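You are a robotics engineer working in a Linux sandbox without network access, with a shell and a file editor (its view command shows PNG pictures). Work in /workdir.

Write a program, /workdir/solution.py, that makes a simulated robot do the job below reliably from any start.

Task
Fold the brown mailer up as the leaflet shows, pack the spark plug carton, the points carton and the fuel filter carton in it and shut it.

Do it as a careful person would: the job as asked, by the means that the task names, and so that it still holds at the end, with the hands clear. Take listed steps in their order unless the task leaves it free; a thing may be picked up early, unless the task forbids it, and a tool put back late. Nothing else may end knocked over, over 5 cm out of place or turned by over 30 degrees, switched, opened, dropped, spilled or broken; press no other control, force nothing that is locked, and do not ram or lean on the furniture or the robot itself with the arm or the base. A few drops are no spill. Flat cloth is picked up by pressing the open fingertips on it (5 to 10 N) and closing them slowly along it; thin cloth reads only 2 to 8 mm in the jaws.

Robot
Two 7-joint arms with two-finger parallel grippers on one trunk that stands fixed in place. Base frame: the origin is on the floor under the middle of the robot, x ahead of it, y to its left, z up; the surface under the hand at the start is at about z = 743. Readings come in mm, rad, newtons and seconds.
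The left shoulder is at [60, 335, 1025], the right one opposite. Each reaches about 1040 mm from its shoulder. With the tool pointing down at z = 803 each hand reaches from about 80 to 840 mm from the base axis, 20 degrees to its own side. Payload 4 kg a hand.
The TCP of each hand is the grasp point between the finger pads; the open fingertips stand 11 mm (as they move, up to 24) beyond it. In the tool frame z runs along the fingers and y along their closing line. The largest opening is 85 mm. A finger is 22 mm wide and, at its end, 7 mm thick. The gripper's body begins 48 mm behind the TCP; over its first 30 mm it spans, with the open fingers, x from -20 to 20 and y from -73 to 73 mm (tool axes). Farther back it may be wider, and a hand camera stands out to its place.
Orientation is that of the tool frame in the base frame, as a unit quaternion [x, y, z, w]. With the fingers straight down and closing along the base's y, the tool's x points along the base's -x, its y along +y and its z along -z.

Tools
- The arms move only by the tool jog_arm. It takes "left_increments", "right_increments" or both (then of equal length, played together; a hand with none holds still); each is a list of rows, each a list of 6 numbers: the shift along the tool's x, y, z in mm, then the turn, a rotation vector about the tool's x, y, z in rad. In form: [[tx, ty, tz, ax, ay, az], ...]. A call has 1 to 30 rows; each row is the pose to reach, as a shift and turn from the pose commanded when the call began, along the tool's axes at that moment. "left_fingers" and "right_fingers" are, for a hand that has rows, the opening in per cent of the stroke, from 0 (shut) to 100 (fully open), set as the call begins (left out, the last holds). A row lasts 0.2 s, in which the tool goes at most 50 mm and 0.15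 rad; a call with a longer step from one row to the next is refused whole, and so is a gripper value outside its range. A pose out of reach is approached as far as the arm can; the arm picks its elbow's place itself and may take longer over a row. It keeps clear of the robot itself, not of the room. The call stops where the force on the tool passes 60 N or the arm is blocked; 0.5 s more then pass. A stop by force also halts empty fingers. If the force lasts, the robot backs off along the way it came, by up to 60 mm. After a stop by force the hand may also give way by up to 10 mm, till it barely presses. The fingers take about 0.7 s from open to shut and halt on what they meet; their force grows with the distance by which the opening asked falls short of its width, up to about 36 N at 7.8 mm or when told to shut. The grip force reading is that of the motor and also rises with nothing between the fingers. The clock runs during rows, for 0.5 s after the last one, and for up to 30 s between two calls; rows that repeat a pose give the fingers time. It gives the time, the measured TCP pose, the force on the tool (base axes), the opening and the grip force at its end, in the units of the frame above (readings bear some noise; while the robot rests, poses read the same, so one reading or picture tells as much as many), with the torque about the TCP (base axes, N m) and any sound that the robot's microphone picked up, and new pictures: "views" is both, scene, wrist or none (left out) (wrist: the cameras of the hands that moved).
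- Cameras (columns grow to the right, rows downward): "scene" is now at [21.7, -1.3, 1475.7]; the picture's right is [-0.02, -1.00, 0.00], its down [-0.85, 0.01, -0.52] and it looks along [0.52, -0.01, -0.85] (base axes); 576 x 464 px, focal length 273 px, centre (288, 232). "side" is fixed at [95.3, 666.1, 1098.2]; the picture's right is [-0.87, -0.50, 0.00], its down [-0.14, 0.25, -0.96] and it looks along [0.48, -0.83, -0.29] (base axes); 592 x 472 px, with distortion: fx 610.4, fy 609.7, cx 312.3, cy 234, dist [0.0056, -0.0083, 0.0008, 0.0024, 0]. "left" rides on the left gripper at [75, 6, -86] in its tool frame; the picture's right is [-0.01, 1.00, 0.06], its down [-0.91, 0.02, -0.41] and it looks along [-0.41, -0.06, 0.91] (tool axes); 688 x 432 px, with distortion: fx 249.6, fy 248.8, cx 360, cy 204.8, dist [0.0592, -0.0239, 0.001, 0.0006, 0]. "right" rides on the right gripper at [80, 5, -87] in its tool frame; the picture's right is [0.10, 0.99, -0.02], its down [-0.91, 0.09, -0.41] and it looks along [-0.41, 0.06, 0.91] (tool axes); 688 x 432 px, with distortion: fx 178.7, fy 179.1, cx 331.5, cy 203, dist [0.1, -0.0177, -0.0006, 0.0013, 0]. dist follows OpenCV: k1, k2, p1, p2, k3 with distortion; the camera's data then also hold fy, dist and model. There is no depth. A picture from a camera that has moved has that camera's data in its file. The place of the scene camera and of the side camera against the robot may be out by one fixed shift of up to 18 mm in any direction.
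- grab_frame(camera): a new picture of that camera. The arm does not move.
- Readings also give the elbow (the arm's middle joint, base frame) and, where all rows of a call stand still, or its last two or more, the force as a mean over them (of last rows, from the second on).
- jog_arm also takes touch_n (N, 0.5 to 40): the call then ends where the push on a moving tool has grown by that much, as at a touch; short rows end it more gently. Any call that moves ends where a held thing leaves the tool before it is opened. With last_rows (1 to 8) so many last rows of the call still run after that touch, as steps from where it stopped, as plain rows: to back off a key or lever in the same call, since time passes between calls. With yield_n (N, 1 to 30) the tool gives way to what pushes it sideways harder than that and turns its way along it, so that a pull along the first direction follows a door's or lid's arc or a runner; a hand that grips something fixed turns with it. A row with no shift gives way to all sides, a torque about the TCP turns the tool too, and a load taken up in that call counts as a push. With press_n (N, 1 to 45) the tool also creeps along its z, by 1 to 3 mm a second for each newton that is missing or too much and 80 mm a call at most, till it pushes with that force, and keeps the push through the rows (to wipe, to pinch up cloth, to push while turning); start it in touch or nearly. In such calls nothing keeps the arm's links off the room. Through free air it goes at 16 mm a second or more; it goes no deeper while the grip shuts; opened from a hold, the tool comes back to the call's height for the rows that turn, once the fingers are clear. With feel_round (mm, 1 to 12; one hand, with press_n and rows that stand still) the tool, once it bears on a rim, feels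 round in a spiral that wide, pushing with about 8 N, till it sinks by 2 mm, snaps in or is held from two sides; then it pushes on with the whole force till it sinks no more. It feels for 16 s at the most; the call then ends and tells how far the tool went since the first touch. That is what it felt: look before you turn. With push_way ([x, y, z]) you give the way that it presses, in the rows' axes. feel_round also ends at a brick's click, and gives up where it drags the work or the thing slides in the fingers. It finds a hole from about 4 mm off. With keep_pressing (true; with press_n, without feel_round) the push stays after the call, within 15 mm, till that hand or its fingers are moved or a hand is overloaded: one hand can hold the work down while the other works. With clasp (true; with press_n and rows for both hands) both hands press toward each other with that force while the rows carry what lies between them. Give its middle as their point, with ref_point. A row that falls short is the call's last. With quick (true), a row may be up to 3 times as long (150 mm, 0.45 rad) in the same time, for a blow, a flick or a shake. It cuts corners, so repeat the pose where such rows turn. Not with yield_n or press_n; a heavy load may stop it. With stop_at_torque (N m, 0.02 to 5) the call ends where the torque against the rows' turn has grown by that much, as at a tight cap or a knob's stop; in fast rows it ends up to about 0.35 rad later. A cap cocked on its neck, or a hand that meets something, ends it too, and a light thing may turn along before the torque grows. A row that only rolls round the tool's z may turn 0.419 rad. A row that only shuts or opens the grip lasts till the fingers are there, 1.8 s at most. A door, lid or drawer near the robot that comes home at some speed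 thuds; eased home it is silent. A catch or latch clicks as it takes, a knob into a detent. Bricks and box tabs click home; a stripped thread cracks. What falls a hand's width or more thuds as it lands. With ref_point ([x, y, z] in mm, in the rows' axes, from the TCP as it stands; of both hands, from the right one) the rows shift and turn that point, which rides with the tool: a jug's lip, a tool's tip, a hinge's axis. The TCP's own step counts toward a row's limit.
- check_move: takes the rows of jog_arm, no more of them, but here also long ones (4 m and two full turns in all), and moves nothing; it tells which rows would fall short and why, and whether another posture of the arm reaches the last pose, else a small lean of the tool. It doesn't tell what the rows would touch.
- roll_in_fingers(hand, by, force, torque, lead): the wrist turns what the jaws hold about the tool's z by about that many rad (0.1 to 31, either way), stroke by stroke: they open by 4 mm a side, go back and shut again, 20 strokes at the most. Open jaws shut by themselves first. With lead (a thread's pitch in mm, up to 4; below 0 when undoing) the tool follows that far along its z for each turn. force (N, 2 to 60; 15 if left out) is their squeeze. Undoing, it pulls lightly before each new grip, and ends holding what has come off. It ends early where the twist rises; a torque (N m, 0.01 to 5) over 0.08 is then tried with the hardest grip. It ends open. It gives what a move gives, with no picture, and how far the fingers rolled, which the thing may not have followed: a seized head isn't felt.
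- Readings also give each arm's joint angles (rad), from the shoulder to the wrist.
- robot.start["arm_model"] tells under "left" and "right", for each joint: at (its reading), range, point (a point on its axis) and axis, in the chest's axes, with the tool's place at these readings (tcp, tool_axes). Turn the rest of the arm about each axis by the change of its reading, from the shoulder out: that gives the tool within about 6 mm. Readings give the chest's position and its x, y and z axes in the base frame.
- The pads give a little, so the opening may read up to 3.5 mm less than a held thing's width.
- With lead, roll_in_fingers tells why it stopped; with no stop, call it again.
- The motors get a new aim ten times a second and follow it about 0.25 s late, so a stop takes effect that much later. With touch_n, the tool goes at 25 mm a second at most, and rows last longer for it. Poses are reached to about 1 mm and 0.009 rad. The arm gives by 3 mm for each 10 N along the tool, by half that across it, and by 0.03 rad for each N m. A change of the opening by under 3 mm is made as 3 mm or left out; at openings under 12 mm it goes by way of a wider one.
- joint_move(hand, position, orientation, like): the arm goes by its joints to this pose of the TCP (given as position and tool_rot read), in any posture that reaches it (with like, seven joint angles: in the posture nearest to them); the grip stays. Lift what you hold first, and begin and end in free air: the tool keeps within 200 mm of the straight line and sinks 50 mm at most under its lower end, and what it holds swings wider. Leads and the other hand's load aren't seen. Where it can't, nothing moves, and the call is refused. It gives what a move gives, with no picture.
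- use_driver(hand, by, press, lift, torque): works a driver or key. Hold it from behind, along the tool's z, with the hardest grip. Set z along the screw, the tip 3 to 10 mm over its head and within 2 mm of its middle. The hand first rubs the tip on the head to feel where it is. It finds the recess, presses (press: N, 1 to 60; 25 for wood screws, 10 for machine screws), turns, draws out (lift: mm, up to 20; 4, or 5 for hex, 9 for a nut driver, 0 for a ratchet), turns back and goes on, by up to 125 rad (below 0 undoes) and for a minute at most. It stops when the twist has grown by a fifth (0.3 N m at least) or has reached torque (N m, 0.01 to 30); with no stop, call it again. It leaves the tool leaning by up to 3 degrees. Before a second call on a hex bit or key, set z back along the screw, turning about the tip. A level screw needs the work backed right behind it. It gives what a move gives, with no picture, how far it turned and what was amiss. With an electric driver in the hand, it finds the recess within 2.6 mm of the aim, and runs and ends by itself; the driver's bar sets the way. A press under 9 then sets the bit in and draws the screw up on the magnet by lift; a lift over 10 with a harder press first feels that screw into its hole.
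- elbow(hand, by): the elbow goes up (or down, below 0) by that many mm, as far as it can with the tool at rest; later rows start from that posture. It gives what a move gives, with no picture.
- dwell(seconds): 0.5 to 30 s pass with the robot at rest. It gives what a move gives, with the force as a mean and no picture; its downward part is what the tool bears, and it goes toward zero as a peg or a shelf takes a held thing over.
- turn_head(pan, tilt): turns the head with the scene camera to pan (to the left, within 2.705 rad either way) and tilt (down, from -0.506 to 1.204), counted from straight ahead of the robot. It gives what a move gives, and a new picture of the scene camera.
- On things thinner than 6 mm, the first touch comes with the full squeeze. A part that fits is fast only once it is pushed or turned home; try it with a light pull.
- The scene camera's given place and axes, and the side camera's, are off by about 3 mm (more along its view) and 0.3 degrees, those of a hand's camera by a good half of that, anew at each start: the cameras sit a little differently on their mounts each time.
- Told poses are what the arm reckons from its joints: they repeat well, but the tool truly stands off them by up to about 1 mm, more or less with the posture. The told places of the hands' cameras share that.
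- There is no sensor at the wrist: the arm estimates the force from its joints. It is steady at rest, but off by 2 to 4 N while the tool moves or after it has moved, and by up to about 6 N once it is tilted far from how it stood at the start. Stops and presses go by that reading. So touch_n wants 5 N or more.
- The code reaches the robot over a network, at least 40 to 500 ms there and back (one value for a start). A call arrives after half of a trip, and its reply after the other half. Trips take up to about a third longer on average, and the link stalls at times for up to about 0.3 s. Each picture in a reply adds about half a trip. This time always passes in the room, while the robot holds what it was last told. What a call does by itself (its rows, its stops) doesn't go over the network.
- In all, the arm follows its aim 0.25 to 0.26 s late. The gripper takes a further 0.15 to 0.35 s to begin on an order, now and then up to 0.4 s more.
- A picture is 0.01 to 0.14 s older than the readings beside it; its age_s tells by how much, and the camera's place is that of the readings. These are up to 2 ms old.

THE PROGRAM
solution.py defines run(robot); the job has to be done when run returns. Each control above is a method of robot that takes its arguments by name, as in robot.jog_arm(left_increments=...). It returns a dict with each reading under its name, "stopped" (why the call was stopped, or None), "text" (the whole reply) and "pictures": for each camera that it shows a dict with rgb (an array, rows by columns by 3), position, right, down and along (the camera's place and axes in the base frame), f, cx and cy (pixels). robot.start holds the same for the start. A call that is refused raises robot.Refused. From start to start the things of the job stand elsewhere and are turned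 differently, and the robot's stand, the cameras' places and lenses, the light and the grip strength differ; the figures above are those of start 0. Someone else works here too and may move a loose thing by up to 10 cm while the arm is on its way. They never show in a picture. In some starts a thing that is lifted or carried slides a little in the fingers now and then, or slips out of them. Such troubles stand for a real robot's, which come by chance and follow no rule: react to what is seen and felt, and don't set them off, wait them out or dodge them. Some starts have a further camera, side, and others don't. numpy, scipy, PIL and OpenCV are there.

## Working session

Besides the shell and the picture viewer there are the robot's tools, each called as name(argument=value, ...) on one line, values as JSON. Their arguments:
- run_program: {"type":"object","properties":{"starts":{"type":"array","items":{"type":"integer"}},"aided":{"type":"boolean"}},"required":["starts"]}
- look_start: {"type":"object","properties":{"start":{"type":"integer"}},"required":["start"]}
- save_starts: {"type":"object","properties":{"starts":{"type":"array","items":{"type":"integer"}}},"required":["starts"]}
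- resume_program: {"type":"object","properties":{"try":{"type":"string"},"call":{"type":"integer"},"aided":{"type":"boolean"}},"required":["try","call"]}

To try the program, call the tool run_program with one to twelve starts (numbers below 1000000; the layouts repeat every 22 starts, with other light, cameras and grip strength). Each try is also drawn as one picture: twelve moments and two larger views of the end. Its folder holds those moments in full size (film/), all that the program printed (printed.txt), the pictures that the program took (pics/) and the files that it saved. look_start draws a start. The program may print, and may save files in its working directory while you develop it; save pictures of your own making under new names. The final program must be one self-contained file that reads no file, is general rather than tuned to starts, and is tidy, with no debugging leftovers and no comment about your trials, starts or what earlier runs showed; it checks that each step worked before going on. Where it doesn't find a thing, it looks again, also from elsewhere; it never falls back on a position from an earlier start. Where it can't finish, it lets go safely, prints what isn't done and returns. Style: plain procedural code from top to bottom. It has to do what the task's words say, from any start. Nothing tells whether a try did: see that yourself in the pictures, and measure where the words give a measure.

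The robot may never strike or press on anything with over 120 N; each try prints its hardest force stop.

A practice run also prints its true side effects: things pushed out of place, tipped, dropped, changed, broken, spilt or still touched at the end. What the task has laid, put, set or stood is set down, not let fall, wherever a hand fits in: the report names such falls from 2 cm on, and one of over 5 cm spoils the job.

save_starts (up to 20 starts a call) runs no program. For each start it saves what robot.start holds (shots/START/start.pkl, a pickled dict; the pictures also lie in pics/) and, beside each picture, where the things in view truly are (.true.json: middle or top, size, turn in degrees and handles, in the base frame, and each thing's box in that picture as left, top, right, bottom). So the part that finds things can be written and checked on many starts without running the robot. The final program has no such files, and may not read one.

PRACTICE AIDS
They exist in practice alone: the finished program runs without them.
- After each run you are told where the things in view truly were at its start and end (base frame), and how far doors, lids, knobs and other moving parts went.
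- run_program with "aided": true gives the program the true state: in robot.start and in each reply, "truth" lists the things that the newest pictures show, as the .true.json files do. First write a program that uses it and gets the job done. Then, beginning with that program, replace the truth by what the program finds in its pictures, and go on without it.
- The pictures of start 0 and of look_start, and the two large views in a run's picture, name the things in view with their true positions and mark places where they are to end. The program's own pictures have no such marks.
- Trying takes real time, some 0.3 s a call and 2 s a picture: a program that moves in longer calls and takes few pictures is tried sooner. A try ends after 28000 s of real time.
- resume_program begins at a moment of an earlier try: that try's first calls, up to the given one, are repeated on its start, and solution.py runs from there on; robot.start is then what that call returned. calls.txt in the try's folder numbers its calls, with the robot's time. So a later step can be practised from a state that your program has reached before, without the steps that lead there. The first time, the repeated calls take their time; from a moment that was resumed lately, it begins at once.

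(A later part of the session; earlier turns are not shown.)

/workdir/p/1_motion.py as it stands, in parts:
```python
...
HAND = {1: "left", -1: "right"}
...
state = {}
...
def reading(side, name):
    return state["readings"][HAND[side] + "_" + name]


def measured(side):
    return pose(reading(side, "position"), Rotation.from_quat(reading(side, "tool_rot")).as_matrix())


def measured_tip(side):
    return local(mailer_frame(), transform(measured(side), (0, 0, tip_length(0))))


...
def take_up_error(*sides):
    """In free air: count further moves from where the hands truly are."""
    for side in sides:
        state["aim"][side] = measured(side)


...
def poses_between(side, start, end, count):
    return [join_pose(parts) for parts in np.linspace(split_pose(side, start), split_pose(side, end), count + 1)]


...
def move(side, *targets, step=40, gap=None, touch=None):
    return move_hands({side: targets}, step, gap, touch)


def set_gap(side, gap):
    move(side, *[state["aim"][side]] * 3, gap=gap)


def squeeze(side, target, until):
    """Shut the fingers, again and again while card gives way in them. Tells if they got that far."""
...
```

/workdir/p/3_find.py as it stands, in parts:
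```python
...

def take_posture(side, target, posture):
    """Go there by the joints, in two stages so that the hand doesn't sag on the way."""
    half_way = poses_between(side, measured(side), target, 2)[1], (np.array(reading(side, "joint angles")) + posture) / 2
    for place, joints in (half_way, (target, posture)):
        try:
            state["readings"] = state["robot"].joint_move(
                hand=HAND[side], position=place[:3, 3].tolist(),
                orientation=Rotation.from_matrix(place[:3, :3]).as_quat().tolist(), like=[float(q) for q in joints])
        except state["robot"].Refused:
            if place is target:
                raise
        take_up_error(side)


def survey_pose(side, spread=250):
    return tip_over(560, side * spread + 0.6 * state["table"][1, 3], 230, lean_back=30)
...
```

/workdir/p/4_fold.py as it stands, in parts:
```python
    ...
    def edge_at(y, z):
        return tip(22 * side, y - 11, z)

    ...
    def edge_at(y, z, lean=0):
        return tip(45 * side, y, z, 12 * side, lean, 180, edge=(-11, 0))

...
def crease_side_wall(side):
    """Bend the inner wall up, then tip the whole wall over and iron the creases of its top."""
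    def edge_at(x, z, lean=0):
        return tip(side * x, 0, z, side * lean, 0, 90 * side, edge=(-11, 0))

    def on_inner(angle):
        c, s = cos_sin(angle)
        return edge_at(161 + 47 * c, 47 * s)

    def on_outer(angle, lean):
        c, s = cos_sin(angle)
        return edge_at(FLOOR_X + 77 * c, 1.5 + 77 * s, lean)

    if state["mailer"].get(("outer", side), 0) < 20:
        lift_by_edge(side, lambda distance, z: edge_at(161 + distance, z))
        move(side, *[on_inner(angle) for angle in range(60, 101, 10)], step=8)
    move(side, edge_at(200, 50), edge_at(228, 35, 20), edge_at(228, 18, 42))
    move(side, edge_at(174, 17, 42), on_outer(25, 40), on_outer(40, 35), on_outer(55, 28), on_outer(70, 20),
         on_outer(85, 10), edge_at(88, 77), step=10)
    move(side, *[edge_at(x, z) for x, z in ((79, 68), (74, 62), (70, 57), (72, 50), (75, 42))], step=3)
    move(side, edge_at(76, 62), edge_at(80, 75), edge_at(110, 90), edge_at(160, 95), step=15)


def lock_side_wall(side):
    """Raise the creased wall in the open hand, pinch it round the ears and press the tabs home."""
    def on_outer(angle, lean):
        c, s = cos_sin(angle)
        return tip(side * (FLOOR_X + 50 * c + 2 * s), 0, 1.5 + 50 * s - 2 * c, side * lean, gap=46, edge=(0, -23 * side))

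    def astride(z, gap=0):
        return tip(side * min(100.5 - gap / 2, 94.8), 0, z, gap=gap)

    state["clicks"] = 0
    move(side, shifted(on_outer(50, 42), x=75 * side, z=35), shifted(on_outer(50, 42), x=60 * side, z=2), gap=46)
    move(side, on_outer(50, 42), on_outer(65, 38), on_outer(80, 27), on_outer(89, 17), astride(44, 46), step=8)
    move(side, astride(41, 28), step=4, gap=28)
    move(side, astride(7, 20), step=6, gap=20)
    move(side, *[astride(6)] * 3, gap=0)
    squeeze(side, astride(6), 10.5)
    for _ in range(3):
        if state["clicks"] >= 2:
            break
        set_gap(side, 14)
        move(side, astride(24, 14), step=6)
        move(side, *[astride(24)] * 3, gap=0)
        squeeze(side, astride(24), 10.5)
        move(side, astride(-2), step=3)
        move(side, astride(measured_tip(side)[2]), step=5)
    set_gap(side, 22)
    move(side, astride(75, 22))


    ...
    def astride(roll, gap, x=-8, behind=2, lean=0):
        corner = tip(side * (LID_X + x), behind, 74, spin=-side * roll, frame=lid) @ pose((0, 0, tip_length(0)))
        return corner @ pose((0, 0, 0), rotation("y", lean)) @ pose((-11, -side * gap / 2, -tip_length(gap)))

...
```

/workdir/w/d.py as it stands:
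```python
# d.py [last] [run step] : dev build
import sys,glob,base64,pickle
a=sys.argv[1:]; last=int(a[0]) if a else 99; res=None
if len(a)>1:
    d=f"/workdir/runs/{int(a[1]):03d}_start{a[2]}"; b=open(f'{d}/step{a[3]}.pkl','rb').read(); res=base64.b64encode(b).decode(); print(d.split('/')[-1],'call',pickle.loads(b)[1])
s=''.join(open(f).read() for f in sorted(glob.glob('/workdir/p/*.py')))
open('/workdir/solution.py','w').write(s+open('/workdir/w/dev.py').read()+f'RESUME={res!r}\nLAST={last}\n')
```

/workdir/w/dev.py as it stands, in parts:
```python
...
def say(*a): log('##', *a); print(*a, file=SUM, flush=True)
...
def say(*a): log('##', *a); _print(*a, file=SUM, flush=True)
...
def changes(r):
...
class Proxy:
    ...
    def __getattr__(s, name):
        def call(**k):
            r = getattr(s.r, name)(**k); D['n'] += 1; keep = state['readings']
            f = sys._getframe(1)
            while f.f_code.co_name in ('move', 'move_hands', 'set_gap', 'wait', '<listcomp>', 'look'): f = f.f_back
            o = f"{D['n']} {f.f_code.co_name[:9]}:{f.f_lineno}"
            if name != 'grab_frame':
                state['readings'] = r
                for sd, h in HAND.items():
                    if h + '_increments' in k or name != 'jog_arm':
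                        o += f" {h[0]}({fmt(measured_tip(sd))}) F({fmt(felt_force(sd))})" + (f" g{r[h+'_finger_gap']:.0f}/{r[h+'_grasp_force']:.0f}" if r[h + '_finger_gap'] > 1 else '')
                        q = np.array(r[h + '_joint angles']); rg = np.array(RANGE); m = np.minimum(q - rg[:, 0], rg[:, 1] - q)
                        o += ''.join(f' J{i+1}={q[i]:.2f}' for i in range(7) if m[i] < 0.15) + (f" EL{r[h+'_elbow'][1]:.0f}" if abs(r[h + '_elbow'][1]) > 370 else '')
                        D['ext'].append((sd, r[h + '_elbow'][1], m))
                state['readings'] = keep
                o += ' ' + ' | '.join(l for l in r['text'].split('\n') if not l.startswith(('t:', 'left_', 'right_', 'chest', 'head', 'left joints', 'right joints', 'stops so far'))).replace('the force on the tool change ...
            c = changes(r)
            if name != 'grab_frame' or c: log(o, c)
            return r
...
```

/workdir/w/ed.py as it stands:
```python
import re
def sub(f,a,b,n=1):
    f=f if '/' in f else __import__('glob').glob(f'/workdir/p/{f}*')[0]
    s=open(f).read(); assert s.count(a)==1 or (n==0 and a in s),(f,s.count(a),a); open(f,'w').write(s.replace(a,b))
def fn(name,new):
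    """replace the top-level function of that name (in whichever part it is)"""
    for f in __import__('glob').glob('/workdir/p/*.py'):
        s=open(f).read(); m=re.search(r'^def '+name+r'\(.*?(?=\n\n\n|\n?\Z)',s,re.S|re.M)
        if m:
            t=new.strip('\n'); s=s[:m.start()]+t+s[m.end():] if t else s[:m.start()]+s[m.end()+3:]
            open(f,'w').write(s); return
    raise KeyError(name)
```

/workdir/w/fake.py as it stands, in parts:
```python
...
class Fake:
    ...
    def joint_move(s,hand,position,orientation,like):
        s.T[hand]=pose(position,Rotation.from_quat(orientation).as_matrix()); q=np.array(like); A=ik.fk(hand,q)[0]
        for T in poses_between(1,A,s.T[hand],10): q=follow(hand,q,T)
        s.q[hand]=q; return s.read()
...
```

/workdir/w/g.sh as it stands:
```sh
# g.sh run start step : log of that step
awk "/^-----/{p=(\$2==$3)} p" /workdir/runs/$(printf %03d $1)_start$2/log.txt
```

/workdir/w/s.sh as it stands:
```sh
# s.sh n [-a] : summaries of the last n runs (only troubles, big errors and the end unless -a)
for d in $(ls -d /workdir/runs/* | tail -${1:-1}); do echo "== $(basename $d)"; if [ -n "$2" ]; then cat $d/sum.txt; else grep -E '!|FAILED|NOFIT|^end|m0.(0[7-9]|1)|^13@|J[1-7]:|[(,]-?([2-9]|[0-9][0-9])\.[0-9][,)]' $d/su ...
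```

```bash
cd /workdir; sh w/g.sh 58 5 5 | sed -n 8,34p | cut -c1-130; echo; sh w/g.sh 58 1 5 | grep crease | cut -c1-130
```

```text
191 lift_by_e:901 l(230,-1,0) F(17,4,11)  
192 lift_by_e:902 l(219,-1,35) F(18,2,9)  Rinner=28 Rtop=10
193 lift_by_e:904 l(238,1,17) F(0,0,-1)  Rinner=17 Rtop=2
194 lift_by_e:907 l(203,-1,36) F(2,2,0)  Rinner=42 Rtop=13 Router=5
195 crease_si:1030 l(165,0,47) F(2,0,0)  Rinner=83 Router=9
196 crease_si:1031 l(236,-1,12) F(-2,1,-4)  Rinner=40 Rtop=3 Router=0
197 crease_si:1032 l(99,0,79) F(2,0,0)  Rinner=61 Rtop=8 Router=81
198 crease_si:1034 l(82,-1,60) F(-2,8,31)  Rinner=74 Rtop=48 Rbe=88
199 crease_si:1035 l(171,0,96) F(-1,1,-1)  Rinner=41 Rtop=26 Router=45
200 lock_side:1048 l(173,1,54) F(-2,0,-4) g46/0  
201 lock_side:1049 l(77,0,41) F(0,1,1) g46/0  Rinner=71 Rtop=47 Router=90 Rbe=90
202 lock_side:1050 l(86,-1,41) F(0,1,2) g28/2  Rtop=52 Rinner=85
203 lock_side:1051 l(91,-1,21) F(0,2,1) g19/2 stopped in row 4 (left hand): LEFT Rinner=112 Rtop=54 Rfe=89
204 press:203 r(-21,-2,8) F(-14,13,40)  
205 press:203 r(-21,-1,8) F(-7,-1,35)  
206 press:203 r(-21,-1,8) F(-10,2,41)  
207 lock_side:1051 l(92,-1,9) F(3,1,4) g19/3  Rinner=117 Rtop=51
208 lock_side:1052 l(96,-1,8) F(4,1,2) g9/35  Rinner=122 Rtop=57
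209 squeeze:190 l(96,-1,8) F(4,1,2) g9/35  
210 lock_side:1057 l(96,-1,8) F(-1,1,0) g14/1  Rtop=55
211 lock_side:1058 l(94,0,24) F(1,1,-3) g15/2  Rtop=50
212 lock_side:1059 l(96,0,24) F(3,3,-1) g9/26  Rtop=58
213 squeeze:190 l(96,0,24) F(4,3,-1) g9/27  
214 lock_side:1061 l(96,-2,18) F(8,11,33) g9/28  Rinner=119 Rtop=60
215 lock_side:1062 l(96,-2,17) F(3,-3,0) g9/26  
216 lock_side:1057 l(96,-2,18) F(-1,-1,1) g14/1  Rtop=55
217 lock_side:1058 l(94,1,23) F(1,2,-2) g15/2  Rtop=52

220 crease_si:1030 l(164,0,47) F(2,1,1) hardest press of base, trunk or arm so far: 66 N Rinner=82 Router=10
221 crease_si:1031 l(235,0,11) F(1,1,-1) hardest press of base, trunk or arm so far: 66 N Rinner=40 Rtop=3 Router=0
222 crease_si:1032 l(99,0,78) F(1,0,2) hardest press of base, trunk or arm so far: 66 N Rinner=58 Rtop=8 Router=83
223 crease_si:1034 l(81,-1,59) F(-1,8,30) hardest press of base, trunk or arm so far: 66 N Rtop=91 Rinner=56 Router=89
224 crease_si:1035 l(171,0,96) F(0,0,0) hardest press of base, trunk or arm so far: 66 N back=85 Rinner=41 Rtop=47 Router=48 Rbe=8
```

```bash
cd /workdir && grep -n -m1 -B3 "hardest press" runs/058_start1/log.txt | cut -c1-170; grep -h take_post runs/058_start[12]/log.txt | cut -c1-150;  grep -c "hardest press" runs/05[678]*/log.txt
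```

```text
1------ 0 lay the blank ready
2-4 take_post:485 l(-175,-99,269) F(0,-1,0) g85/0 r(328,123,223) F(1,0,0) g85/0  
3-5 take_post:485 l(-275,-85,230) F(1,-1,0) g85/0 r(328,123,223) F(0,0,0) g85/0  
4:6 take_post:485 l(-274,-85,230) F(1,-1,0) g85/0 r(247,145,256) F(1,-1,0) g85/0 EL-453 the right upper arm leant on something, up to 68 N | hardest press of base, trunk 
4 take_post:485 l(-175,-99,269) F(0,-1,0) g85/0 r(328,123,223) F(1,0,0) g85/0  
5 take_post:485 l(-275,-85,230) F(1,-1,0) g85/0 r(328,123,223) F(0,0,0) g85/0  
6 take_post:485 l(-274,-85,230) F(1,-1,0) g85/0 r(247,145,256) F(1,-1,0) g85/0 EL-453 the right upper arm leant on something, up to 68 N | hardest pre
7 take_post:485 l(-274,-85,230) F(1,0,0) g85/0 r(175,134,230) F(-1,0,1) g85/0 hardest press of base, trunk or arm so far: 66 N 
135 take_post:485 l(178,8,160) F(0,0,0) r(-176,92,146) F(1,0,0) hardest press of base, trunk or arm so far: 66 N 
136 take_post:485 l(178,8,160) F(0,0,0) r(-170,170,131) F(0,0,0) hardest press of base, trunk or arm so far: 66 N 
159 take_post:485 l(35,-25,4) F(1,-1,31) r(-253,-23,205) F(1,0,0) hardest press of base, trunk or arm so far: 66 N 
160 take_post:485 l(35,-25,4) F(1,-1,31) r(-256,-25,230) F(0,0,-1) hardest press of base, trunk or arm so far: 66 N 
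4 take_post:485 l(-289,-6,225) F(-1,1,-1) g85/0 r(194,13,283) F(0,0,0) g85/0 EL-513  
5 take_post:485 l(-384,36,230) F(1,-1,-1) g85/0 r(194,13,283) F(0,1,0) g85/0 EL-513  
6 take_post:485 l(-384,36,230) F(1,-1,-1) g85/0 r(154,50,256) F(1,-2,0) g85/0  
7 take_post:485 l(-384,36,230) F(1,-1,-1) g85/0 r(114,88,230) F(1,-3,-1) g85/0  
161 take_post:485 l(175,92,146) F(-1,-2,-2) r(-180,9,159) F(0,2,0)  
162 take_post:485 l(170,170,130) F(0,-3,0) r(-180,9,159) F(0,2,0)  
184 take_post:485 l(247,-26,205) F(-1,-1,-1) r(-35,-25,4) F(0,-3,31)  
185 take_post:485 l(243,-32,230) F(0,-2,-2) r(-35,-25,4) F(0,-3,31)  
runs/056_start0/log.txt:0
runs/056_start1/log.txt:0
runs/056_start4/log.txt:0
runs/057_start0/log.txt:0
runs/057_start1/log.txt:0
runs/057_start2/log.txt:0
runs/057_start4/log.txt:0
runs/058_start1/log.txt:360
runs/058_start2/log.txt:0
runs/058_start3/log.txt:0
runs/058_start5/log.txt:0
```

```bash
cd /workdir && python - <<'E'
import sys; sys.path.insert(0,'/workdir/w')
from ed import *
fn('take_posture','''
def take_posture(side, target, posture):
    """Go there by the joints; in two stages where the hand would sag too far in one."""
    def go(place, joints):
        state["readings"] = state["robot"].joint_move(
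            hand=HAND[side], position=place[:3, 3].tolist(),
            orientation=Rotation.from_matrix(place[:3, :3]).as_quat().tolist(), like=list(map(float, joints)))
        take_up_error(side)

    try:
        go(target, posture)
    except state["robot"].Refused:
        go(poses_between(side, measured(side), target, 2)[1], np.mean([reading(side, "joint angles"), posture], axis=0))
        go(target, posture)
''')
sub('4','range(60, 101, 10)','(60, 70, 80, 90)')
sub('4','on_outer(85, 10), edge_at(88, 77), step=10)','on_outer(85, 10), edge_at(88, 77), edge_at(75, 75), step=10)')
sub('4','((79, 68), (74, 62), (70, 57), (72, 50), (75, 42))','((74, 67), (73, 62), (70, 57), (72, 50), (75, 42))')
D='/workdir/w/dev.py'
sub(D,"""'right joints', 'stops so far')""","""'right joints', 'stops so far', 'hardest press')""")
sub(D,"""            c = changes(r)
""","""                if 'leant' in r['text'] or (r['stopped'] and 'TOUCH' not in o and 'LEFT' not in o): say('   !!', o[:200])
            c = changes(r)
""")
E
sh w/g.sh 58 1 1 | grep J1 | head -2 | cut -c1-120; python w/d.py
```

```text
111 hold_down:871 r(0,36,22) F(0,0,1) J1=3.05 hardest press of base, trunk or arm so far: 66 N 
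112 hold_down:873 r(0,35,6) F(-4,6,23) J1=3.06 hardest press of base, trunk or arm so far: 66 N 
```

run_program(starts=[1,2,3,5], aided=true)

```text
start 1: the program ran to its end; ended at 940 s after 414 calls; force stops 0; side effects: none; picture: runs/059_start1/film.png
truly, at the start (base frame, mm): brown mailer middle [513.0, -11.0, 744.0], turned -116.0 degrees; spark plug carton middle [590.0, 294.0, 754.0], turned -105.0 degrees; brown mailer inside top [517.0, -13.0, 745.0], turned -116.0 degrees; points carton middle [427.0, -378.0, 754.0], turned -80.0 degrees; fuel filter carton middle [542.0, -361.0, 754.0], turned -149.0 degrees; brown mailer right inner wall middle [430.0, -184.0, 744.0], turned to 0.0 degrees (shut 90.0, open 0.0); brown mailer right wall top middle [443.0, -155.0, 744.0], turned to 0.0 degrees (shut 90.0, open 0.0); brown mailer right back ear middle [537.0, -155.0, 744.0], turned to 0.0 degrees (shut 90.0, open 0.0); brown mailer right lid wing middle [619.0, -183.0, 744.0], turned to 0.0 degrees (shut 90.0, open 0.0); brown mailer left front ear middle [489.0, 134.0, 744.0], turned to -0.0 degrees (shut 90.0, open 0.0); brown mailer right outer wall middle [458.0, -126.0, 744.0], turned to -0.0 degrees (shut 90.0, open 0.0); brown mailer front wall middle [436.0, 26.0, 744.0], turned to 0.0 degrees (shut 90.0, open 0.0); brown mailer left outer wall middle [569.0, 104.0, 744.0], turned to -0.0 degrees (shut 90.0, open 0.0); brown mailer left wall top middle [583.0, 133.0, 744.0], turned to 0.0 degrees (shut 90.0, open 0.0); brown mailer left inner wall middle [596.0, 162.0, 744.0], turned to 0.0 degrees (shut 90.0, open 0.0); brown mailer right front ear middle [385.0, -82.0, 744.0], turned to -0.0 degrees (shut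 90.0, open 0.0)
truly, at the end (base frame, mm): brown mailer middle [532.0, 37.0, 744.0], turned 93.0 degrees; spark plug carton middle [624.0, 389.0, 754.0], turned -104.0 degrees; brown mailer inside top [528.0, 37.0, 745.0], turned 93.0 degrees; points carton middle [427.0, -378.0, 754.0], turned -80.0 degrees; fuel filter carton middle [536.0, -420.0, 754.0], turned -158.0 degrees; brown mailer right lid wing middle [429.0, 141.0, 843.0], turned to 0.1 degrees (shut 90.0, open 0.0); brown mailer left lid wing middle [440.0, -76.0, 843.0], turned to 0.9 degrees (shut 90.0, open 0.0); brown mailer right inner wall middle [527.0, 144.0, 806.0], turned to 72.6 degrees (shut 90.0, open 0.0); brown mailer right wall top middle [525.0, 171.0, 793.0], turned to 36.1 degrees (shut 90.0, open 0.0); brown mailer right outer wall middle [526.0, 153.0, 767.0], turned to 52.0 degrees (shut 90.0, open 0.0); brown mailer right back ear middle [494.0, 131.0, 773.0], turned to 89.2 degrees (shut 90.0, open 0.0); brown mailer left back ear middle [503.0, -58.0, 773.0], turned to 92.8 degrees (shut 90.0, open 0.0); brown mailer right front ear middle [560.0, 134.0, 773.0], turned to 89.3 degrees (shut 90.0, open 0.0); brown mailer left inner wall middle [541.0, -154.0, 744.0], turned to -0.0 degrees (shut 90.0, open 0.0); brown mailer left front ear middle [569.0, -55.0, 773.0], turned to 93.4 degrees (shut 90.0, open 0.0); brown mailer left wall top middle [539.0, -123.0, 744.0], turned to -0.0 degrees (shut 90.0, open 0.0)
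truly, parts that move: brown mailer right inner wall turns from 90 (shut) to 0 (open) degrees: 0 at the start, 0 to 121.5 on the way, 72.6 at the end; brown mailer right wall top turns from 90 (shut) to 0 (open) degrees: 0 at the start, 0 to 66.7 on the way, 36.1 at the end; brown mailer right back ear turns from 90 (shut) to 0 (open) degrees: 0 at the start, -77.4 to 162 on the way, 89.2 at the end; brown mailer right lid wing turns from 90 (shut) to 0 (open) degrees: 0 at the start, 0 to 0.1 on the way, 0.1 at the end; brown mailer left front ear turns from 90 (shut) to 0 (open) degrees: -0 at the start, -77.3 to 162.1 on the way, 93.4 at the end; brown mailer right outer wall turns from 90 (shut) to 0 (open) degrees: -0 at the start, -0.4 to 90.5 on the way, 52 at the end; brown mailer front wall turns from 90 (shut) to 0 (open) degrees: 0 at the start, 0 to 160.7 on the way, 87.7 at the end; brown mailer left outer wall turns from 90 (shut) to 0 (open) degrees: -0 at the start, -0 to 0.1 on the way, 0.1 at the end

start 2: the program ran to its end; ended at 909 s after 478 calls; force stops 0; side effects: none; picture: runs/059_start2/film.png
truly, at the start (base frame, mm): brown mailer middle [489.0, -146.0, 737.0], turned -98.0 degrees; spark plug carton middle [721.0, 194.0, 748.0], turned 50.0 degrees; brown mailer inside top [493.0, -146.0, 739.0], turned -98.0 degrees; points carton middle [717.0, -330.0, 749.0], turned -16.0 degrees; fuel filter carton middle [616.0, -355.0, 748.0], turned 39.0 degrees; brown mailer left inner wall middle [514.0, 44.0, 737.0], turned to 0.0 degrees (shut 90.0, open 0.0); brown mailer left wall top middle [510.0, 13.0, 737.0], turned to 0.0 degrees (shut 90.0, open 0.0); brown mailer left front ear middle [421.0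, -16.0, 737.0], turned to -0.0 degrees (shut 90.0, open 0.0); brown mailer left outer wall middle [506.0, -19.0, 737.0], turned to -0.0 degrees (shut 90.0, open 0.0); brown mailer left back ear middle [588.0, -38.0, 737.0], turned to 0.0 degrees (shut 90.0, open 0.0); brown mailer right inner wall middle [463.0, -336.0, 737.0], turned to 0.0 degrees (shut 90.0, open 0.0); brown mailer right wall top middle [467.0, -304.0, 737.0], turned to 0.0 degrees (shut 90.0, open 0.0); brown mailer front wall middle [404.0, -134.0, 737.0], turned to 0.0 degrees (shut 90.0, open 0.0); brown mailer right outer wall middle [472.0, -272.0, 737.0], turned to -0.0 degrees (shut 90.0, open 0.0); brown mailer right back ear middle [556.0, -276.0, 737.0], turned to 0.0 degrees (shut 90.0, open 0.0); brown mailer right front ear middle [389.0, -253.0, 737.0], turned to -0.0 degrees (shut 90.0, open 0.0)
truly, at the end (base frame, mm): brown mailer middle [540.0, -19.0, 737.0], turned 89.0 degrees; spark plug carton middle [738.0, 213.0, 748.0], turned 50.0 degrees; brown mailer inside top [536.0, -19.0, 739.0], turned 89.0 degrees; points carton middle [729.0, -351.0, 749.0], turned -16.0 degrees; fuel filter carton middle [620.0, -424.0, 748.0], turned 39.0 degrees; brown mailer left lid wing middle [442.0, -125.0, 836.0], turned to 0.1 degrees (shut 90.0, open 0.0); brown mailer right lid wing middle [447.0, 91.0, 836.0], turned to 1.1 degrees (shut 90.0, open 0.0); brown mailer left inner wall middle [538.0, -127.0, 800.0], turned to 73.0 degrees (shut 90.0, open 0.0); brown mailer left wall top middle [537.0, -153.0, 787.0], turned to 34.8 degrees (shut 90.0, open 0.0); brown mailer right wall top middle [542.0, 76.0, 795.0], turned to 92.7 degrees (shut 90.0, open 0.0); brown mailer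 left outer wall middle [537.0, -136.0, 761.0], turned to 52.0 degrees (shut 90.0, open 0.0); brown mailer left back ear middle [506.0, -114.0, 766.0], turned to 89.4 degrees (shut 90.0, open 0.0); brown mailer right outer wall middle [542.0, 79.0, 767.0], turned to 89.5 degrees (shut 90.0, open 0.0); brown mailer right back ear middle [510.0, 77.0, 766.0], turned to 89.5 degrees (shut 90.0, open 0.0); brown mailer right inner wall middle [542.0, 72.0, 767.0], turned to 86.6 degrees (shut 90.0, open 0.0); brown mailer left front ear middle [570.0, -115.0, 765.0], turned to 89.4 degrees (shut 90.0, open 0.0)
truly, parts that move: brown mailer left inner wall turns from 90 (shut) to 0 (open) degrees: 0 at the start, 0 to 122.5 on the way, 73 at the end; brown mailer left wall top turns from 90 (shut) to 0 (open) degrees: 0 at the start, -0.1 to 65.6 on the way, 34.8 at the end; brown mailer left front ear turns from 90 (shut) to 0 (open) degrees: -0 at the start, -78.6 to 162 on the way, 89.4 at the end; brown mailer left outer wall turns from 90 (shut) to 0 (open) degrees: -0 at the start, -0 to 90.5 on the way, 52 at the end; brown mailer left back ear turns from 90 (shut) to 0 (open) degrees: 0 at the start, -78.7 to 164.4 on the way, 89.4 at the end; brown mailer right inner wall turns from 90 (shut) to 0 (open) degrees: 0 at the start, 0 to 103.8 on the way, 86.6 at the end; brown mailer right wall top turns from 90 (shut) to 0 (open) degrees: 0 at the start, 0 to 93.9 on the way, 92.7 at the end; brown mailer front wall turns from 90 (shut) to 0 (open) degrees: 0 at the start, 0 to 161.1 on the way, 89.4 at the end

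start 3: the program ran to its end; ended at 759 s after 401 calls; force stops 0; side effects: none; picture: runs/059_start3/film.png
truly, at the start (base frame, mm): brown mailer middle [504.0, -95.0, 736.0], turned -61.0 degrees; spark plug carton middle [685.0, -265.0, 748.0], turned -114.0 degrees; brown mailer inside top [507.0, -93.0, 738.0], turned -61.0 degrees; points carton middle [758.0, 365.0, 747.0], turned 172.0 degrees; fuel filter carton middle [452.0, -339.0, 748.0], turned 142.0 degrees; brown mailer left back ear middle [520.0, 51.0, 736.0], turned to 0.0 degrees (shut 90.0, open 0.0); brown mailer left lid wing middle [602.0, 81.0, 736.0], turned to 0.0 degrees (shut 90.0, open 0.0); brown mailer left inner wall middle [412.0, 73.0, 736.0], turned to 0.0 degrees (shut 90.0, open 0.0); brown mailer left wall top middle [427.0, 46.0, 736.0], turned to 0.0 degrees (shut 90.0, open 0.0); brown mailer left outer wall middle [443.0, 17.0, 736.0], turned to -0.0 degrees (shut 90.0, open 0.0); brown mailer right front ear middle [487.0, -240.0, 736.0], turned to -0.0 degrees (shut 90.0, open 0.0); brown mailer right wall top middle [580.0, -235.0, 736.0], turned to 0.0 degrees (shut 90.0, open 0.0); brown mailer right outer wall middle [565.0, -207.0, 736.0], turned to -0.0 degrees (shut 90.0, open 0.0); brown mailer right inner wall middle [595.0, -263.0, 736.0], turned to 0.0 degrees (shut 90.0, open 0.0); brown mailer lid middle [653.0, -14.0, 736.0], turned to -0.0 degrees (shut 90.0, open 0.0); brown mailer front wall middle [429.0, -136.0, 736.0], turned to 0.0 degrees (shut 90.0, open 0.0)
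truly, at the end (base frame, mm): brown mailer middle [535.0, 36.0, 736.0], turned 89.0 degrees; spark plug carton middle [739.0, -267.0, 748.0], turned -115.0 degrees; brown mailer inside top [531.0, 36.0, 738.0], turned 89.0 degrees; points carton middle [758.0, 365.0, 747.0], turned 172.0 degrees; fuel filter carton middle [444.0, -384.0, 748.0], turned 143.0 degrees; brown mailer right lid wing middle [439.0, 146.0, 836.0], turned to 0.1 degrees (shut 90.0, open 0.0); brown mailer left lid wing middle [436.0, -70.0, 836.0], turned to 1.0 degrees (shut 90.0, open 0.0); brown mailer right inner wall middle [537.0, 143.0, 798.0], turned to 72.5 degrees (shut 90.0, open 0.0); brown mailer right wall top middle [537.0, 170.0, 786.0], turned to 36.8 degrees (shut 90.0, open 0.0); brown mailer right outer wall middle [537.0, 153.0, 759.0], turned to 52.0 degrees (shut 90.0, open 0.0); brown mailer right back ear middle [503.0, 132.0, 766.0], turned to 89.2 degrees (shut 90.0, open 0.0); brown mailer left back ear middle [500.0, -57.0, 766.0], turned to 91.8 degrees (shut 90.0, open 0.0); brown mailer right front ear middle [569.0, 131.0, 765.0], turned to 89.2 degrees (shut 90.0, open 0.0); brown mailer left inner wall middle [532.0, -155.0, 737.0], turned to 0.0 degrees (shut 90.0, open 0.0); brown mailer left front ear middle [566.0, -59.0, 765.0], turned to 89.7 degrees (shut 90.0, open 0.0); brown mailer left wall top middle [532.0, -124.0, 737.0], turned to 0.3 degrees (shut 90.0, open 0.0)
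truly, parts that move: brown mailer left back ear turns from 90 (shut) to 0 (open) degrees: 0 at the start, -77.7 to 163.3 on the way, 91.8 at the end; brown mailer left lid wing turns from 90 (shut) to 0 (open) degrees: 0 at the start, 0 to 1.1 on the way, 1 at the end; brown mailer left inner wall turns from 90 (shut) to 0 (open) degrees: 0 at the start, 0 to 0 on the way, 0 at the end; brown mailer left wall top turns from 90 (shut) to 0 (open) degrees: 0 at the start, 0 to 0.3 on the way, 0.3 at the end; brown mailer left outer wall turns from 90 (shut) to 0 (open) degrees: -0 at the start, -0 to 0.3 on the way, 0.2 at the end; brown mailer right front ear turns from 90 (shut) to 0 (open) degrees: -0 at the start, -78.2 to 162.5 on the way, 89.2 at the end; brown mailer right wall top turns from 90 (shut) to 0 (open) degrees: 0 at the start, 0 to 72.6 on the way, 36.8 at the end; brown mailer right outer wall turns from 90 (shut) to 0 (open) degrees: -0 at the start, -0 to 90.5 on the way, 52 at the end

start 5: the program ran to its end; ended at 750 s after 380 calls; force stops 0; side effects: none; picture: runs/059_start5/film.png
truly, at the start (base frame, mm): brown mailer middle [497.0, 75.0, 737.0], turned 42.0 degrees; spark plug carton middle [434.0, -373.0, 748.0], turned 26.0 degrees; brown mailer inside top [494.0, 78.0, 739.0], turned 42.0 degrees; points carton middle [539.0, 318.0, 748.0], turned 99.0 degrees; fuel filter carton middle [625.0, -146.0, 748.0], turned -80.0 degrees; brown mailer right lid wing middle [465.0, 275.0, 737.0], turned to 0.0 degrees (shut 90.0, open 0.0); brown mailer right back ear middle [531.0, 218.0, 737.0], turned to 0.0 degrees (shut 90.0, open 0.0); brown mailer left front ear middle [463.0, -67.0, 737.0],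 turned to -0.0 degrees (shut 90.0, open 0.0); brown mailer lid middle [384.0, 202.0, 737.0], turned to -0.0 degrees (shut 90.0, open 0.0); brown mailer back wall middle [440.0, 139.0, 737.0], turned to -0.0 degrees (shut 90.0, open 0.0); brown mailer right outer wall middle [592.0, 160.0, 737.0], turned to -0.0 degrees (shut 90.0, open 0.0); brown mailer right wall top middle [616.0, 181.0, 737.0], turned to 0.0 degrees (shut 90.0, open 0.0); brown mailer tuck flap middle [331.0, 262.0, 737.0], turned to -0.0 degrees (shut 90.0, open 0.0); brown mailer front wall middle [553.0, 11.0, 737.0], turned to 0.0 degrees (shut 90.0, open 0.0); brown mailer right inner wall middle [640.0, 202.0, 737.0], turned to 0.0 degrees (shut 90.0, open 0.0); brown mailer left outer wall middle [401.0, -9.0, 737.0], turned to -0.0 degrees (shut 90.0, open 0.0)
truly, at the end (base frame, mm): brown mailer middle [530.0, 15.0, 737.0], turned 89.0 degrees; spark plug carton middle [434.0, -373.0, 748.0], turned 26.0 degrees; brown mailer inside top [526.0, 15.0, 739.0], turned 89.0 degrees; points carton middle [620.0, 376.0, 748.0], turned 99.0 degrees; fuel filter carton middle [736.0, -279.0, 748.0], turned -80.0 degrees; brown mailer right lid wing middle [433.0, 124.0, 837.0], turned to 0.0 degrees (shut 90.0, open 0.0); brown mailer left lid wing middle [431.0, -92.0, 837.0], turned to 1.2 degrees (shut 90.0, open 0.0); brown mailer right wall top middle [531.0, 149.0, 787.0], turned to 37.6 degrees (shut 90.0, open 0.0); brown mailer right inner wall middle [531.0, 122.0, 799.0], turned to 71.9 degrees (shut 90.0, open 0.0); brown mailer right outer wall middle [531.0, 131.0, 760.0], turned to 51.9 degrees (shut 90.0, open 0.0); brown mailer right back ear middle [498.0, 111.0, 767.0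], turned to 89.2 degrees (shut 90.0, open 0.0); brown mailer left back ear middle [496.0, -79.0, 767.0], turned to 91.9 degrees (shut 90.0, open 0.0); brown mailer left inner wall middle [528.0, -177.0, 738.0], turned to 0.0 degrees (shut 90.0, open 0.0); brown mailer right front ear middle [564.0, 110.0, 766.0], turned to 89.2 degrees (shut 90.0, open 0.0); brown mailer left front ear middle [562.0, -80.0, 766.0], turned to 90.1 degrees (shut 90.0, open 0.0); brown mailer left wall top middle [529.0, -145.0, 738.0], turned to 0.3 degrees (shut 90.0, open 0.0)
truly, parts that move: brown mailer right lid wing turns from 90 (shut) to 0 (open) degrees: 0 at the start, 0 to 0.1 on the way, 0 at the end; brown mailer right back ear turns from 90 (shut) to 0 (open) degrees: 0 at the start, -77.4 to 162.8 on the way, 89.2 at the end; brown mailer left front ear turns from 90 (shut) to 0 (open) degrees: -0 at the start, -77.8 to 160.8 on the way, 90.1 at the end; brown mailer lid turns from 90 (shut) to 0 (open) degrees: -0 at the start, -77.8 to 11.7 on the way, -38.6 at the end; brown mailer back wall turns from 90 (shut) to 0 (open) degrees: -0 at the start, -0 to 160.7 on the way, 86.2 at the end; brown mailer right outer wall turns from 90 (shut) to 0 (open) degrees: -0 at the start, -0 to 90.5 on the way, 51.9 at the end; brown mailer right wall top turns from 90 (shut) to 0 (open) degrees: 0 at the start, 0 to 74.2 on the way, 37.6 at the end; brown mailer tuck flap turns from 90 (shut) to 0 (open) degrees: -0 at the start, -0 to 4.6 on the way, 1.1 at the end
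```

```bash
cd /workdir && sh w/s.sh 4
```

```text
== 059_start1
   ! 263 m0.06 err(0.0,0.0,0.8,-0.4) front=88/87 back=84/85 lid=-35/-39 Router=54/52 Rtop=23/36 Rinner=84/72 Did not manage to fold the left side wall.
   ! 308 m0.05 err(-0.5,-1.0,0.8,-0.4) front=87/87 back=86/86 lid=-39/-39 Router=52/52 Rtop=33/36 Rinner=74/72 Did not manage to fold the left side wall.
   ! 357 m0.05 err(-0.5,-1.0,0.8,-0.2) front=87/87 back=87/86 lid=-39/-39 Router=54/52 Rtop=12/36 Rinner=95/72 Did not manage to fold the left side wall.
   ! 406 m0.05 err(-0.5,-0.5,0.8,-0.2) front=88/88 back=86/87 lid=-38/-39 Router=53/52 Rtop=22/36 Rinner=86/73 Did not manage to fold the left side wall.
5@205 left side wall lEL390 m0.05 err(-0.5,-0.5,0.8,-0.2) front=88/88 back=86/87 lid=-38/-39 Router=53/52 Rtop=22/36 Rinner=86/73 FAILED gave up
end Rinner=73 Rtop=36 Rwing=0 Router=52 Louter=0 Ltop=-0 Linner=-0 lid=-39 Lwing=1 tuck=1 s347,-110,10 p-409,127,10 f-457,20,10
== 059_start2
   ! 325 m0.04 err(-1.0,0.5,-0.4,0.2) front=89/88 back=88/88 lid=-38/-39 Louter=51/52 Ltop=33/35 Linner=73/72 Did not manage to fold the right side wall.
   ! 377 m0.04 err(-1.0,1.0,-0.4,0.2) front=89/89 back=89/89 lid=-43/-43 Louter=51/52 Ltop=32/35 Linner=74/73 Did not manage to fold the right side wall.
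   ! 421 m0.04 err(-1.0,1.5,-0.4,0.2) front=89/89 back=89/89 lid=-43/-43 Louter=54/52 Ltop=0/35 Linner=104/73 Did not manage to fold the right side wall.
   ! 470 m0.04 err(-1.0,0.5,-0.4,-0.2) front=89/89 back=89/89 lid=-42/-43 Louter=52/52 Ltop=37/35 Linner=69/73 Did not manage to fold the right side wall.
6@272 right side wall m0.04 err(-1.0,0.5,-0.4,-0.2) front=89/89 back=89/89 lid=-42/-43 Louter=52/52 Ltop=37/35 Linner=69/73 FAILED gave up
end Linner=73 Ltop=35 Louter=52 Rwing=1 lid=-43 tuck=1 Lwing=0 s235,-194,11 p-329,-195,12 f-404,-87,11
== 059_start3
   ! 260 m0.04 err(-1.0,-1.0,-0.5,0.2) front=87/87 back=84/84 lid=-38/-38 Router=53/52 Rtop=12/37 Rinner=95/72 Did not manage to fold the left side wall.
   ! 304 m0.03 err(-1.0,0.0,-0.5,0.2) front=87/87 back=86/86 lid=-39/-38 Router=52/52 Rtop=41/37 Rinner=67/72 Did not manage to fold the left side wall.
   ! 348 m0.04 err(-1.0,-0.5,-0.5,0.0) front=86/87 back=86/86 lid=-39/-38 Router=54/52 Rtop=5/37 Rinner=104/72 Did not manage to fold the left side wall.
   ! 393 m0.03 err(-1.5,0.5,-0.5,0.0) front=87/87 back=86/86 lid=-37/-38 Router=52/52 Rtop=41/37 Rinner=67/72 Did not manage to fold the left side wall.
5@202 left side wall lEL374 m0.03 err(-1.5,0.5,-0.5,0.0) front=87/87 back=86/86 lid=-37/-38 Router=52/52 Rtop=41/37 Rinner=67/72 FAILED gave up
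end Lwing=1 Linner=0 Ltop=0 Louter=0 Rtop=37 Router=52 Rinner=72 lid=-38 tuck=1 Rwing=0 s-299,-209,12 p333,-217,11 f-422,84,12
== 059_start5
   ! 233 m0.01 err(-0.5,-0.5,-0.5,0.6) front=86/86 back=85/84 lid=-39/-38 Router=51/52 Rtop=50/38 Rinner=57/71 Did not manage to fold the left side wall.
   ! 278 m0.01 err(-1.0,-0.5,-0.5,0.6) front=87/86 back=86/86 lid=-39/-38 Router=51/52 Rtop=46/38 Rinner=63/72 Did not manage to fold the left side wall.
   ! 327 m0.01 err(-0.5,-0.5,-0.5,0.6) front=86/86 back=86/86 lid=-39/-39 Router=51/52 Rtop=43/38 Rinner=66/72 Did not manage to fold the left side wall.
   ! 372 m0.01 err(-0.5,0.0,-0.5,0.6) front=88/87 back=86/86 lid=-39/-39 Router=51/52 Rtop=53/38 Rinner=56/72 Did not manage to fold the left side wall.
5@180 left side wall lEL375 m0.01 err(-0.5,0.0,-0.5,0.6) front=88/87 back=86/86 lid=-39/-39 Router=51/52 Rtop=53/38 Rinner=56/72 FAILED gave up
end Rwing=0 lid=-39 Router=52 Rtop=38 tuck=1 Rinner=72 Louter=0 Ltop=0 Lwing=1 Linner=0 s-390,89,11 p363,-84,11 f-290,-211,11
```

```bash
cd /workdir && sh w/g.sh 59 5 5 | sed -n 11,22p | cut -c1-130; echo; sh w/g.sh 59 2 5 | sed -n 11,26p | cut -c1-130; grep -h " f\[" runs/059_start1/log.txt | tail -3 | cut -c1-140; python w/d.py 6 59 5 5
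```

```text
190 lift_by_e:908 l(203,-1,34) F(3,0,0)  Rinner=45 Rtop=14 Router=2
191 crease_si:1031 l(172,-1,46) F(2,0,1)  Rinner=74 Router=8
192 crease_si:1032 l(236,-2,10) F(-2,1,-5)  Rinner=35 Rtop=2 Router=0
193 crease_si:1033 l(85,-1,76) F(2,-1,0)  Rinner=59 Rtop=11 Router=90
194 crease_si:1035 l(78,-1,45) F(-7,-1,6)  Rtop=74 Rinner=97 Rbe=89 back=84
195 crease_si:1036 l(171,-1,94) F(0,0,-1)  [527,11,737,89,0] Rinner=50 Rtop=37 Router=48 Rbe=88 Rfe=89
196 lock_side:1049 l(173,-1,54) F(-2,0,-3) g46/0  
197 lock_side:1050 l(79,-1,44) F(3,0,2) g47/2  Rinner=66 Rtop=49 Router=90 Rfe=91 Rbe=91
198 lock_side:1051 l(88,-1,41) F(3,0,1) g28/2  Rtop=54 Rinner=82
199 lock_side:1052 l(92,-3,23) F(0,-1,0) g18/1 stopped in row 4 (left hand): LEFT Rinner=97 Rtop=69
200 press:203 r(-20,-1,8) F(-16,12,41)  
201 press:203 r(-20,-1,8) F(-7,-2,32)  

238 lift_by_e:908 l(203,0,36) F(4,-2,1)  Rinner=45 Rtop=14
239 crease_si:1031 l(173,0,47) F(2,-2,1)  Rinner=73 Router=6
240 crease_si:1032 l(237,0,10) F(0,-2,1)  Rinner=34 Rtop=1 Router=0
241 crease_si:1033 l(87,0,76) F(2,-3,1)  Rinner=58 Rtop=10 Router=90
242 crease_si:1035 l(80,0,59) F(-3,4,31)  Rtop=93 Rinner=49 Router=89 Rbe=89
243 crease_si:1036 l(171,1,95) F(-1,-1,-1)  Rinner=37 Rtop=47 Router=49
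244 lock_side:1049 l(174,1,54) F(0,-2,2) g46/0  
245 lock_side:1050 l(78,0,42) F(0,-1,0) g46/1  Rinner=50 Rtop=68 Router=88
246 lock_side:1051 l(86,1,41) F(-1,-2,1) g29/1  Rtop=76 Rinner=60
247 lock_side:1052 l(88,-2,19) F(-1,2,22) g22/11  Rinner=68 Rtop=94
248 lock_side:1053 l(89,-2,19) F(-4,2,21) g21/30  Rinner=75 Rtop=89
249 squeeze:190 l(89,-2,19) F(-3,2,21) g21/29  
250 squeeze:190 l(90,-2,19) F(-4,2,20) g20/35  Rinner=78 Rtop=87
251 squeeze:190 l(89,-2,19) F(-4,2,21) g20/34  
252 squeeze:190 l(89,-2,19) F(-4,2,20) g20/33  Rinner=80
253 squeeze:190 l(90,-2,19) F(-4,2,21) g20/33  Rtop=85
23 pick_cart:719 r(281,90,20) F(1,-1,-1) g36/14  f[476,-305,766,-158,0]
24 park_cart:796 r(359,194,20) F(1,-1,0) g36/13  f[537,-420,765,-158,0]
25 set_down:729 r(359,195,9) F(-1,1,5) g36/14  f[537,-420,754,-158,0]
059_start5 call 180
```

```bash
cd /workdir; python - <<'E'
import sys; sys.path.insert(0,'/workdir/w')
from ed import *
sub('4','edge_at(88, 77), edge_at(75, 75), step=10)','edge_at(88, 77), edge_at(80, 76), step=10)')
sub('4','((74, 67), (73, 62), (70, 57), (72, 50), (75, 42))','((79, 68), (78, 60), (77, 50), (77, 39))')
sub('4','move(side, edge_at(76, 62), edge_at(80, 75)','move(side, edge_at(77, 62), edge_at(80, 75)')
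sub('4','''    move(side, astride(7, 20), step=6, gap=20)
    move(side, *[astride(6)] * 3, gap=0)
    squeeze(side, astride(6), 10.5)
''','''    move(side, astride(20, 20), step=6, gap=20)
''')
sub('4','''        if state["clicks"] >= 2:
            break
        set_gap(side, 14)
''','''        set_gap(side, 14)
''')
sub('4','''        move(side, astride(measured_tip(side)[2]), step=5)
''','''        move(side, astride(measured_tip(side)[2]), step=5)
        if state["clicks"] >= 2:
            break
''')
E
python w/d.py 99 59 5 5
```

```text
059_start5 call 180
```

resume_program(try="059_start5", call=180, aided=true)

```text
start 5: the program ran to its end; ended at 509 s after 77 calls; force stops 1, the hardest at 60 N; side effects: none; picture: runs/060_start5/film.png
truly, at the start (base frame, mm): brown mailer middle [497.0, 75.0, 737.0], turned 42.0 degrees; spark plug carton middle [424.0, -370.0, 749.0], turned -4.0 degrees; brown mailer inside top [494.0, 78.0, 739.0], turned 42.0 degrees; points carton middle [539.0, 318.0, 747.0], turned 98.0 degrees; fuel filter carton middle [625.0, -146.0, 748.0], turned -80.0 degrees; brown mailer right lid wing middle [465.0, 275.0, 737.0], turned to 0.0 degrees (shut 90.0, open 0.0); brown mailer right back ear middle [531.0, 218.0, 737.0], turned to 0.0 degrees (shut 90.0, open 0.0); brown mailer left front ear middle [463.0, -67.0, 737.0], turned to -0.0 degrees (shut 90.0, open 0.0); brown mailer lid middle [384.0, 202.0, 737.0], turned to -0.0 degrees (shut 90.0, open 0.0); brown mailer back wall middle [440.0, 139.0, 737.0], turned to -0.0 degrees (shut 90.0, open 0.0); brown mailer right outer wall middle [592.0, 160.0, 737.0], turned to -0.0 degrees (shut 90.0, open 0.0); brown mailer right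 wall top middle [616.0, 181.0, 737.0], turned to 0.0 degrees (shut 90.0, open 0.0); brown mailer tuck flap middle [331.0, 262.0, 737.0], turned to -0.0 degrees (shut 90.0, open 0.0); brown mailer front wall middle [553.0, 11.0, 737.0], turned to 0.0 degrees (shut 90.0, open 0.0); brown mailer right inner wall middle [640.0, 202.0, 737.0], turned to 0.0 degrees (shut 90.0, open 0.0); brown mailer left outer wall middle [401.0, -9.0, 737.0], turned to -0.0 degrees (shut 90.0, open 0.0)
truly, at the end (base frame, mm): brown mailer middle [559.0, 114.0, 737.0], turned 113.0 degrees; spark plug carton middle [424.0, -370.0, 749.0], turned -4.0 degrees; brown mailer inside top [555.0, 113.0, 739.0], turned 113.0 degrees; points carton middle [620.0, 376.0, 747.0], turned 99.0 degrees; fuel filter carton middle [735.0, -279.0, 748.0], turned -80.0 degrees; brown mailer right front ear middle [585.0, 249.0, 763.0], turned to -42.9 degrees (shut 90.0, open 0.0); brown mailer right inner wall middle [483.0, 291.0, 737.0], turned to -0.0 degrees (shut 90.0, open 0.0); brown mailer right wall top middle [496.0, 262.0, 737.0], turned to 0.1 degrees (shut 90.0, open 0.0); brown mailer right outer wall middle [509.0, 232.0, 737.0], turned to -0.0 degrees (shut 90.0, open 0.0); brown mailer right lid wing middle [391.0, 157.0, 795.0], turned to -31.1 degrees (shut 90.0, open 0.0); brown mailer right back ear middle [434.0, 192.0, 740.0], turned to 0.1 degrees (shut 90.0, open 0.0); brown mailer front wall middle [614.0, 138.0, 766.0], turned to 82.9 degrees (shut 90.0, open 0.0); brown mailer tuck flap middle [413.0, 52.0, 866.0], turned to -37.2 degrees (shut 90.0, open 0.0); brown mailer lid middle [442.0, 65.0, 797.0], turned to 71.6 degrees (shut 90.0, open 0.0); brown mailer back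 wall middle [480.0, 81.0, 740.0], turned to 5.5 degrees (shut 90.0, open 0.0); brown mailer left lid wing middle [474.0, -36.0, 795.0], turned to -31.3 degrees (shut 90.0, open 0.0)
truly, parts that move: brown mailer right lid wing turns from 90 (shut) to 0 (open) degrees: 0 at the start, -65.2 to 0.1 on the way, -31.1 at the end; brown mailer right back ear turns from 90 (shut) to 0 (open) degrees: 0 at the start, 0 to 0.1 on the way, 0.1 at the end; brown mailer left front ear turns from 90 (shut) to 0 (open) degrees: -0 at the start, -78.9 to -0 on the way, -42.9 at the end; brown mailer lid turns from 90 (shut) to 0 (open) degrees: -0 at the start, -0 to 157.3 on the way, 71.6 at the end; brown mailer back wall turns from 90 (shut) to 0 (open) degrees: -0 at the start, -0 to 42.2 on the way, 5.5 at the end; brown mailer right outer wall turns from 90 (shut) to 0 (open) degrees: -0 at the start, -0.1 to 0.9 on the way, -0 at the end; brown mailer right wall top turns from 90 (shut) to 0 (open) degrees: 0 at the start, 0 to 0.1 on the way, 0.1 at the end; brown mailer tuck flap turns from 90 (shut) to 0 (open) degrees: -0 at the start, -77.9 to 5.5 on the way, -37.2 at the end
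```

```bash
cd /workdir && sh w/s.sh 1; for s in 5 6; do sh w/g.sh 60 5 $s | grep -E "crease|lock_|fold_side" | sed -n 3,18p | cut -c1-120; echo; done
```

```text
== 060_start5
   ! 247 NOFIT m0.36 err(-33.0,-106.0,-0.5,-23.8) front=87/83 back=82/6 lid=-37/72 Router=90/-0 Rtop=90/0 Rinner=90/-0 Can't go on: the mailer is not to be found
5@180 left side wall NOFIT m0.36 err(-33.0,-106.0,-0.5,-23.8) front=87/83 back=82/6 lid=-37/72 Router=90/-0 Rtop=90/0 Rinner=90/-0 FAILED gave up
end Lwing=-31 tuck=-37 Rwing=-31 Rfe=-43 lid=72 front=83 Router=-0 Rtop=0 Rbe=0 Rinner=-0 back=6 Lbe=0 Louter=1 Ltop=0 Linner=0 Lfe=-43 s-393,313,12 p217,-159,10 f-431,-8,11
201 crease_si:1033 l(91,1,75) F(0,1,0)  [560,116,741,114,4] lid=70 back=4
202 crease_si:1035 l(88,1,38) F(-1,0,0)  
203 crease_si:1036 l(171,0,94) F(-1,-1,0)  
204 lock_side:1049 l(173,1,53) F(-1,1,-4) g46/0  
205 lock_side:1050 l(78,0,41) F(0,1,-1) g46/0  
206 lock_side:1051 l(86,1,40) F(0,0,-1) g28/0  
207 lock_side:1052 l(91,0,19) F(0,1,0) g20/0  
208 lock_side:1054 l(90,0,19) F(0,1,0) g14/0  
209 lock_side:1055 l(94,1,23) F(0,0,-1) g14/0  
210 lock_side:1056 l(94,0,23) F(0,1,-1)  
212 lock_side:1058 l(95,1,3) F(2,4,10)  [560,116,737,114,0] back=-0
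213 lock_side:1059 l(94,1,3) F(1,2,4)  
214 lock_side:1054 l(94,0,3) F(-1,1,2) g14/0  
215 lock_side:1055 l(94,1,23) F(1,1,-1) g14/0  [560,116,741,114,4] back=4
216 lock_side:1056 l(94,1,23) F(1,1,0)  
218 lock_side:1058 l(95,0,3) F(2,4,11)  [560,116,737,114,0] back=-0
```

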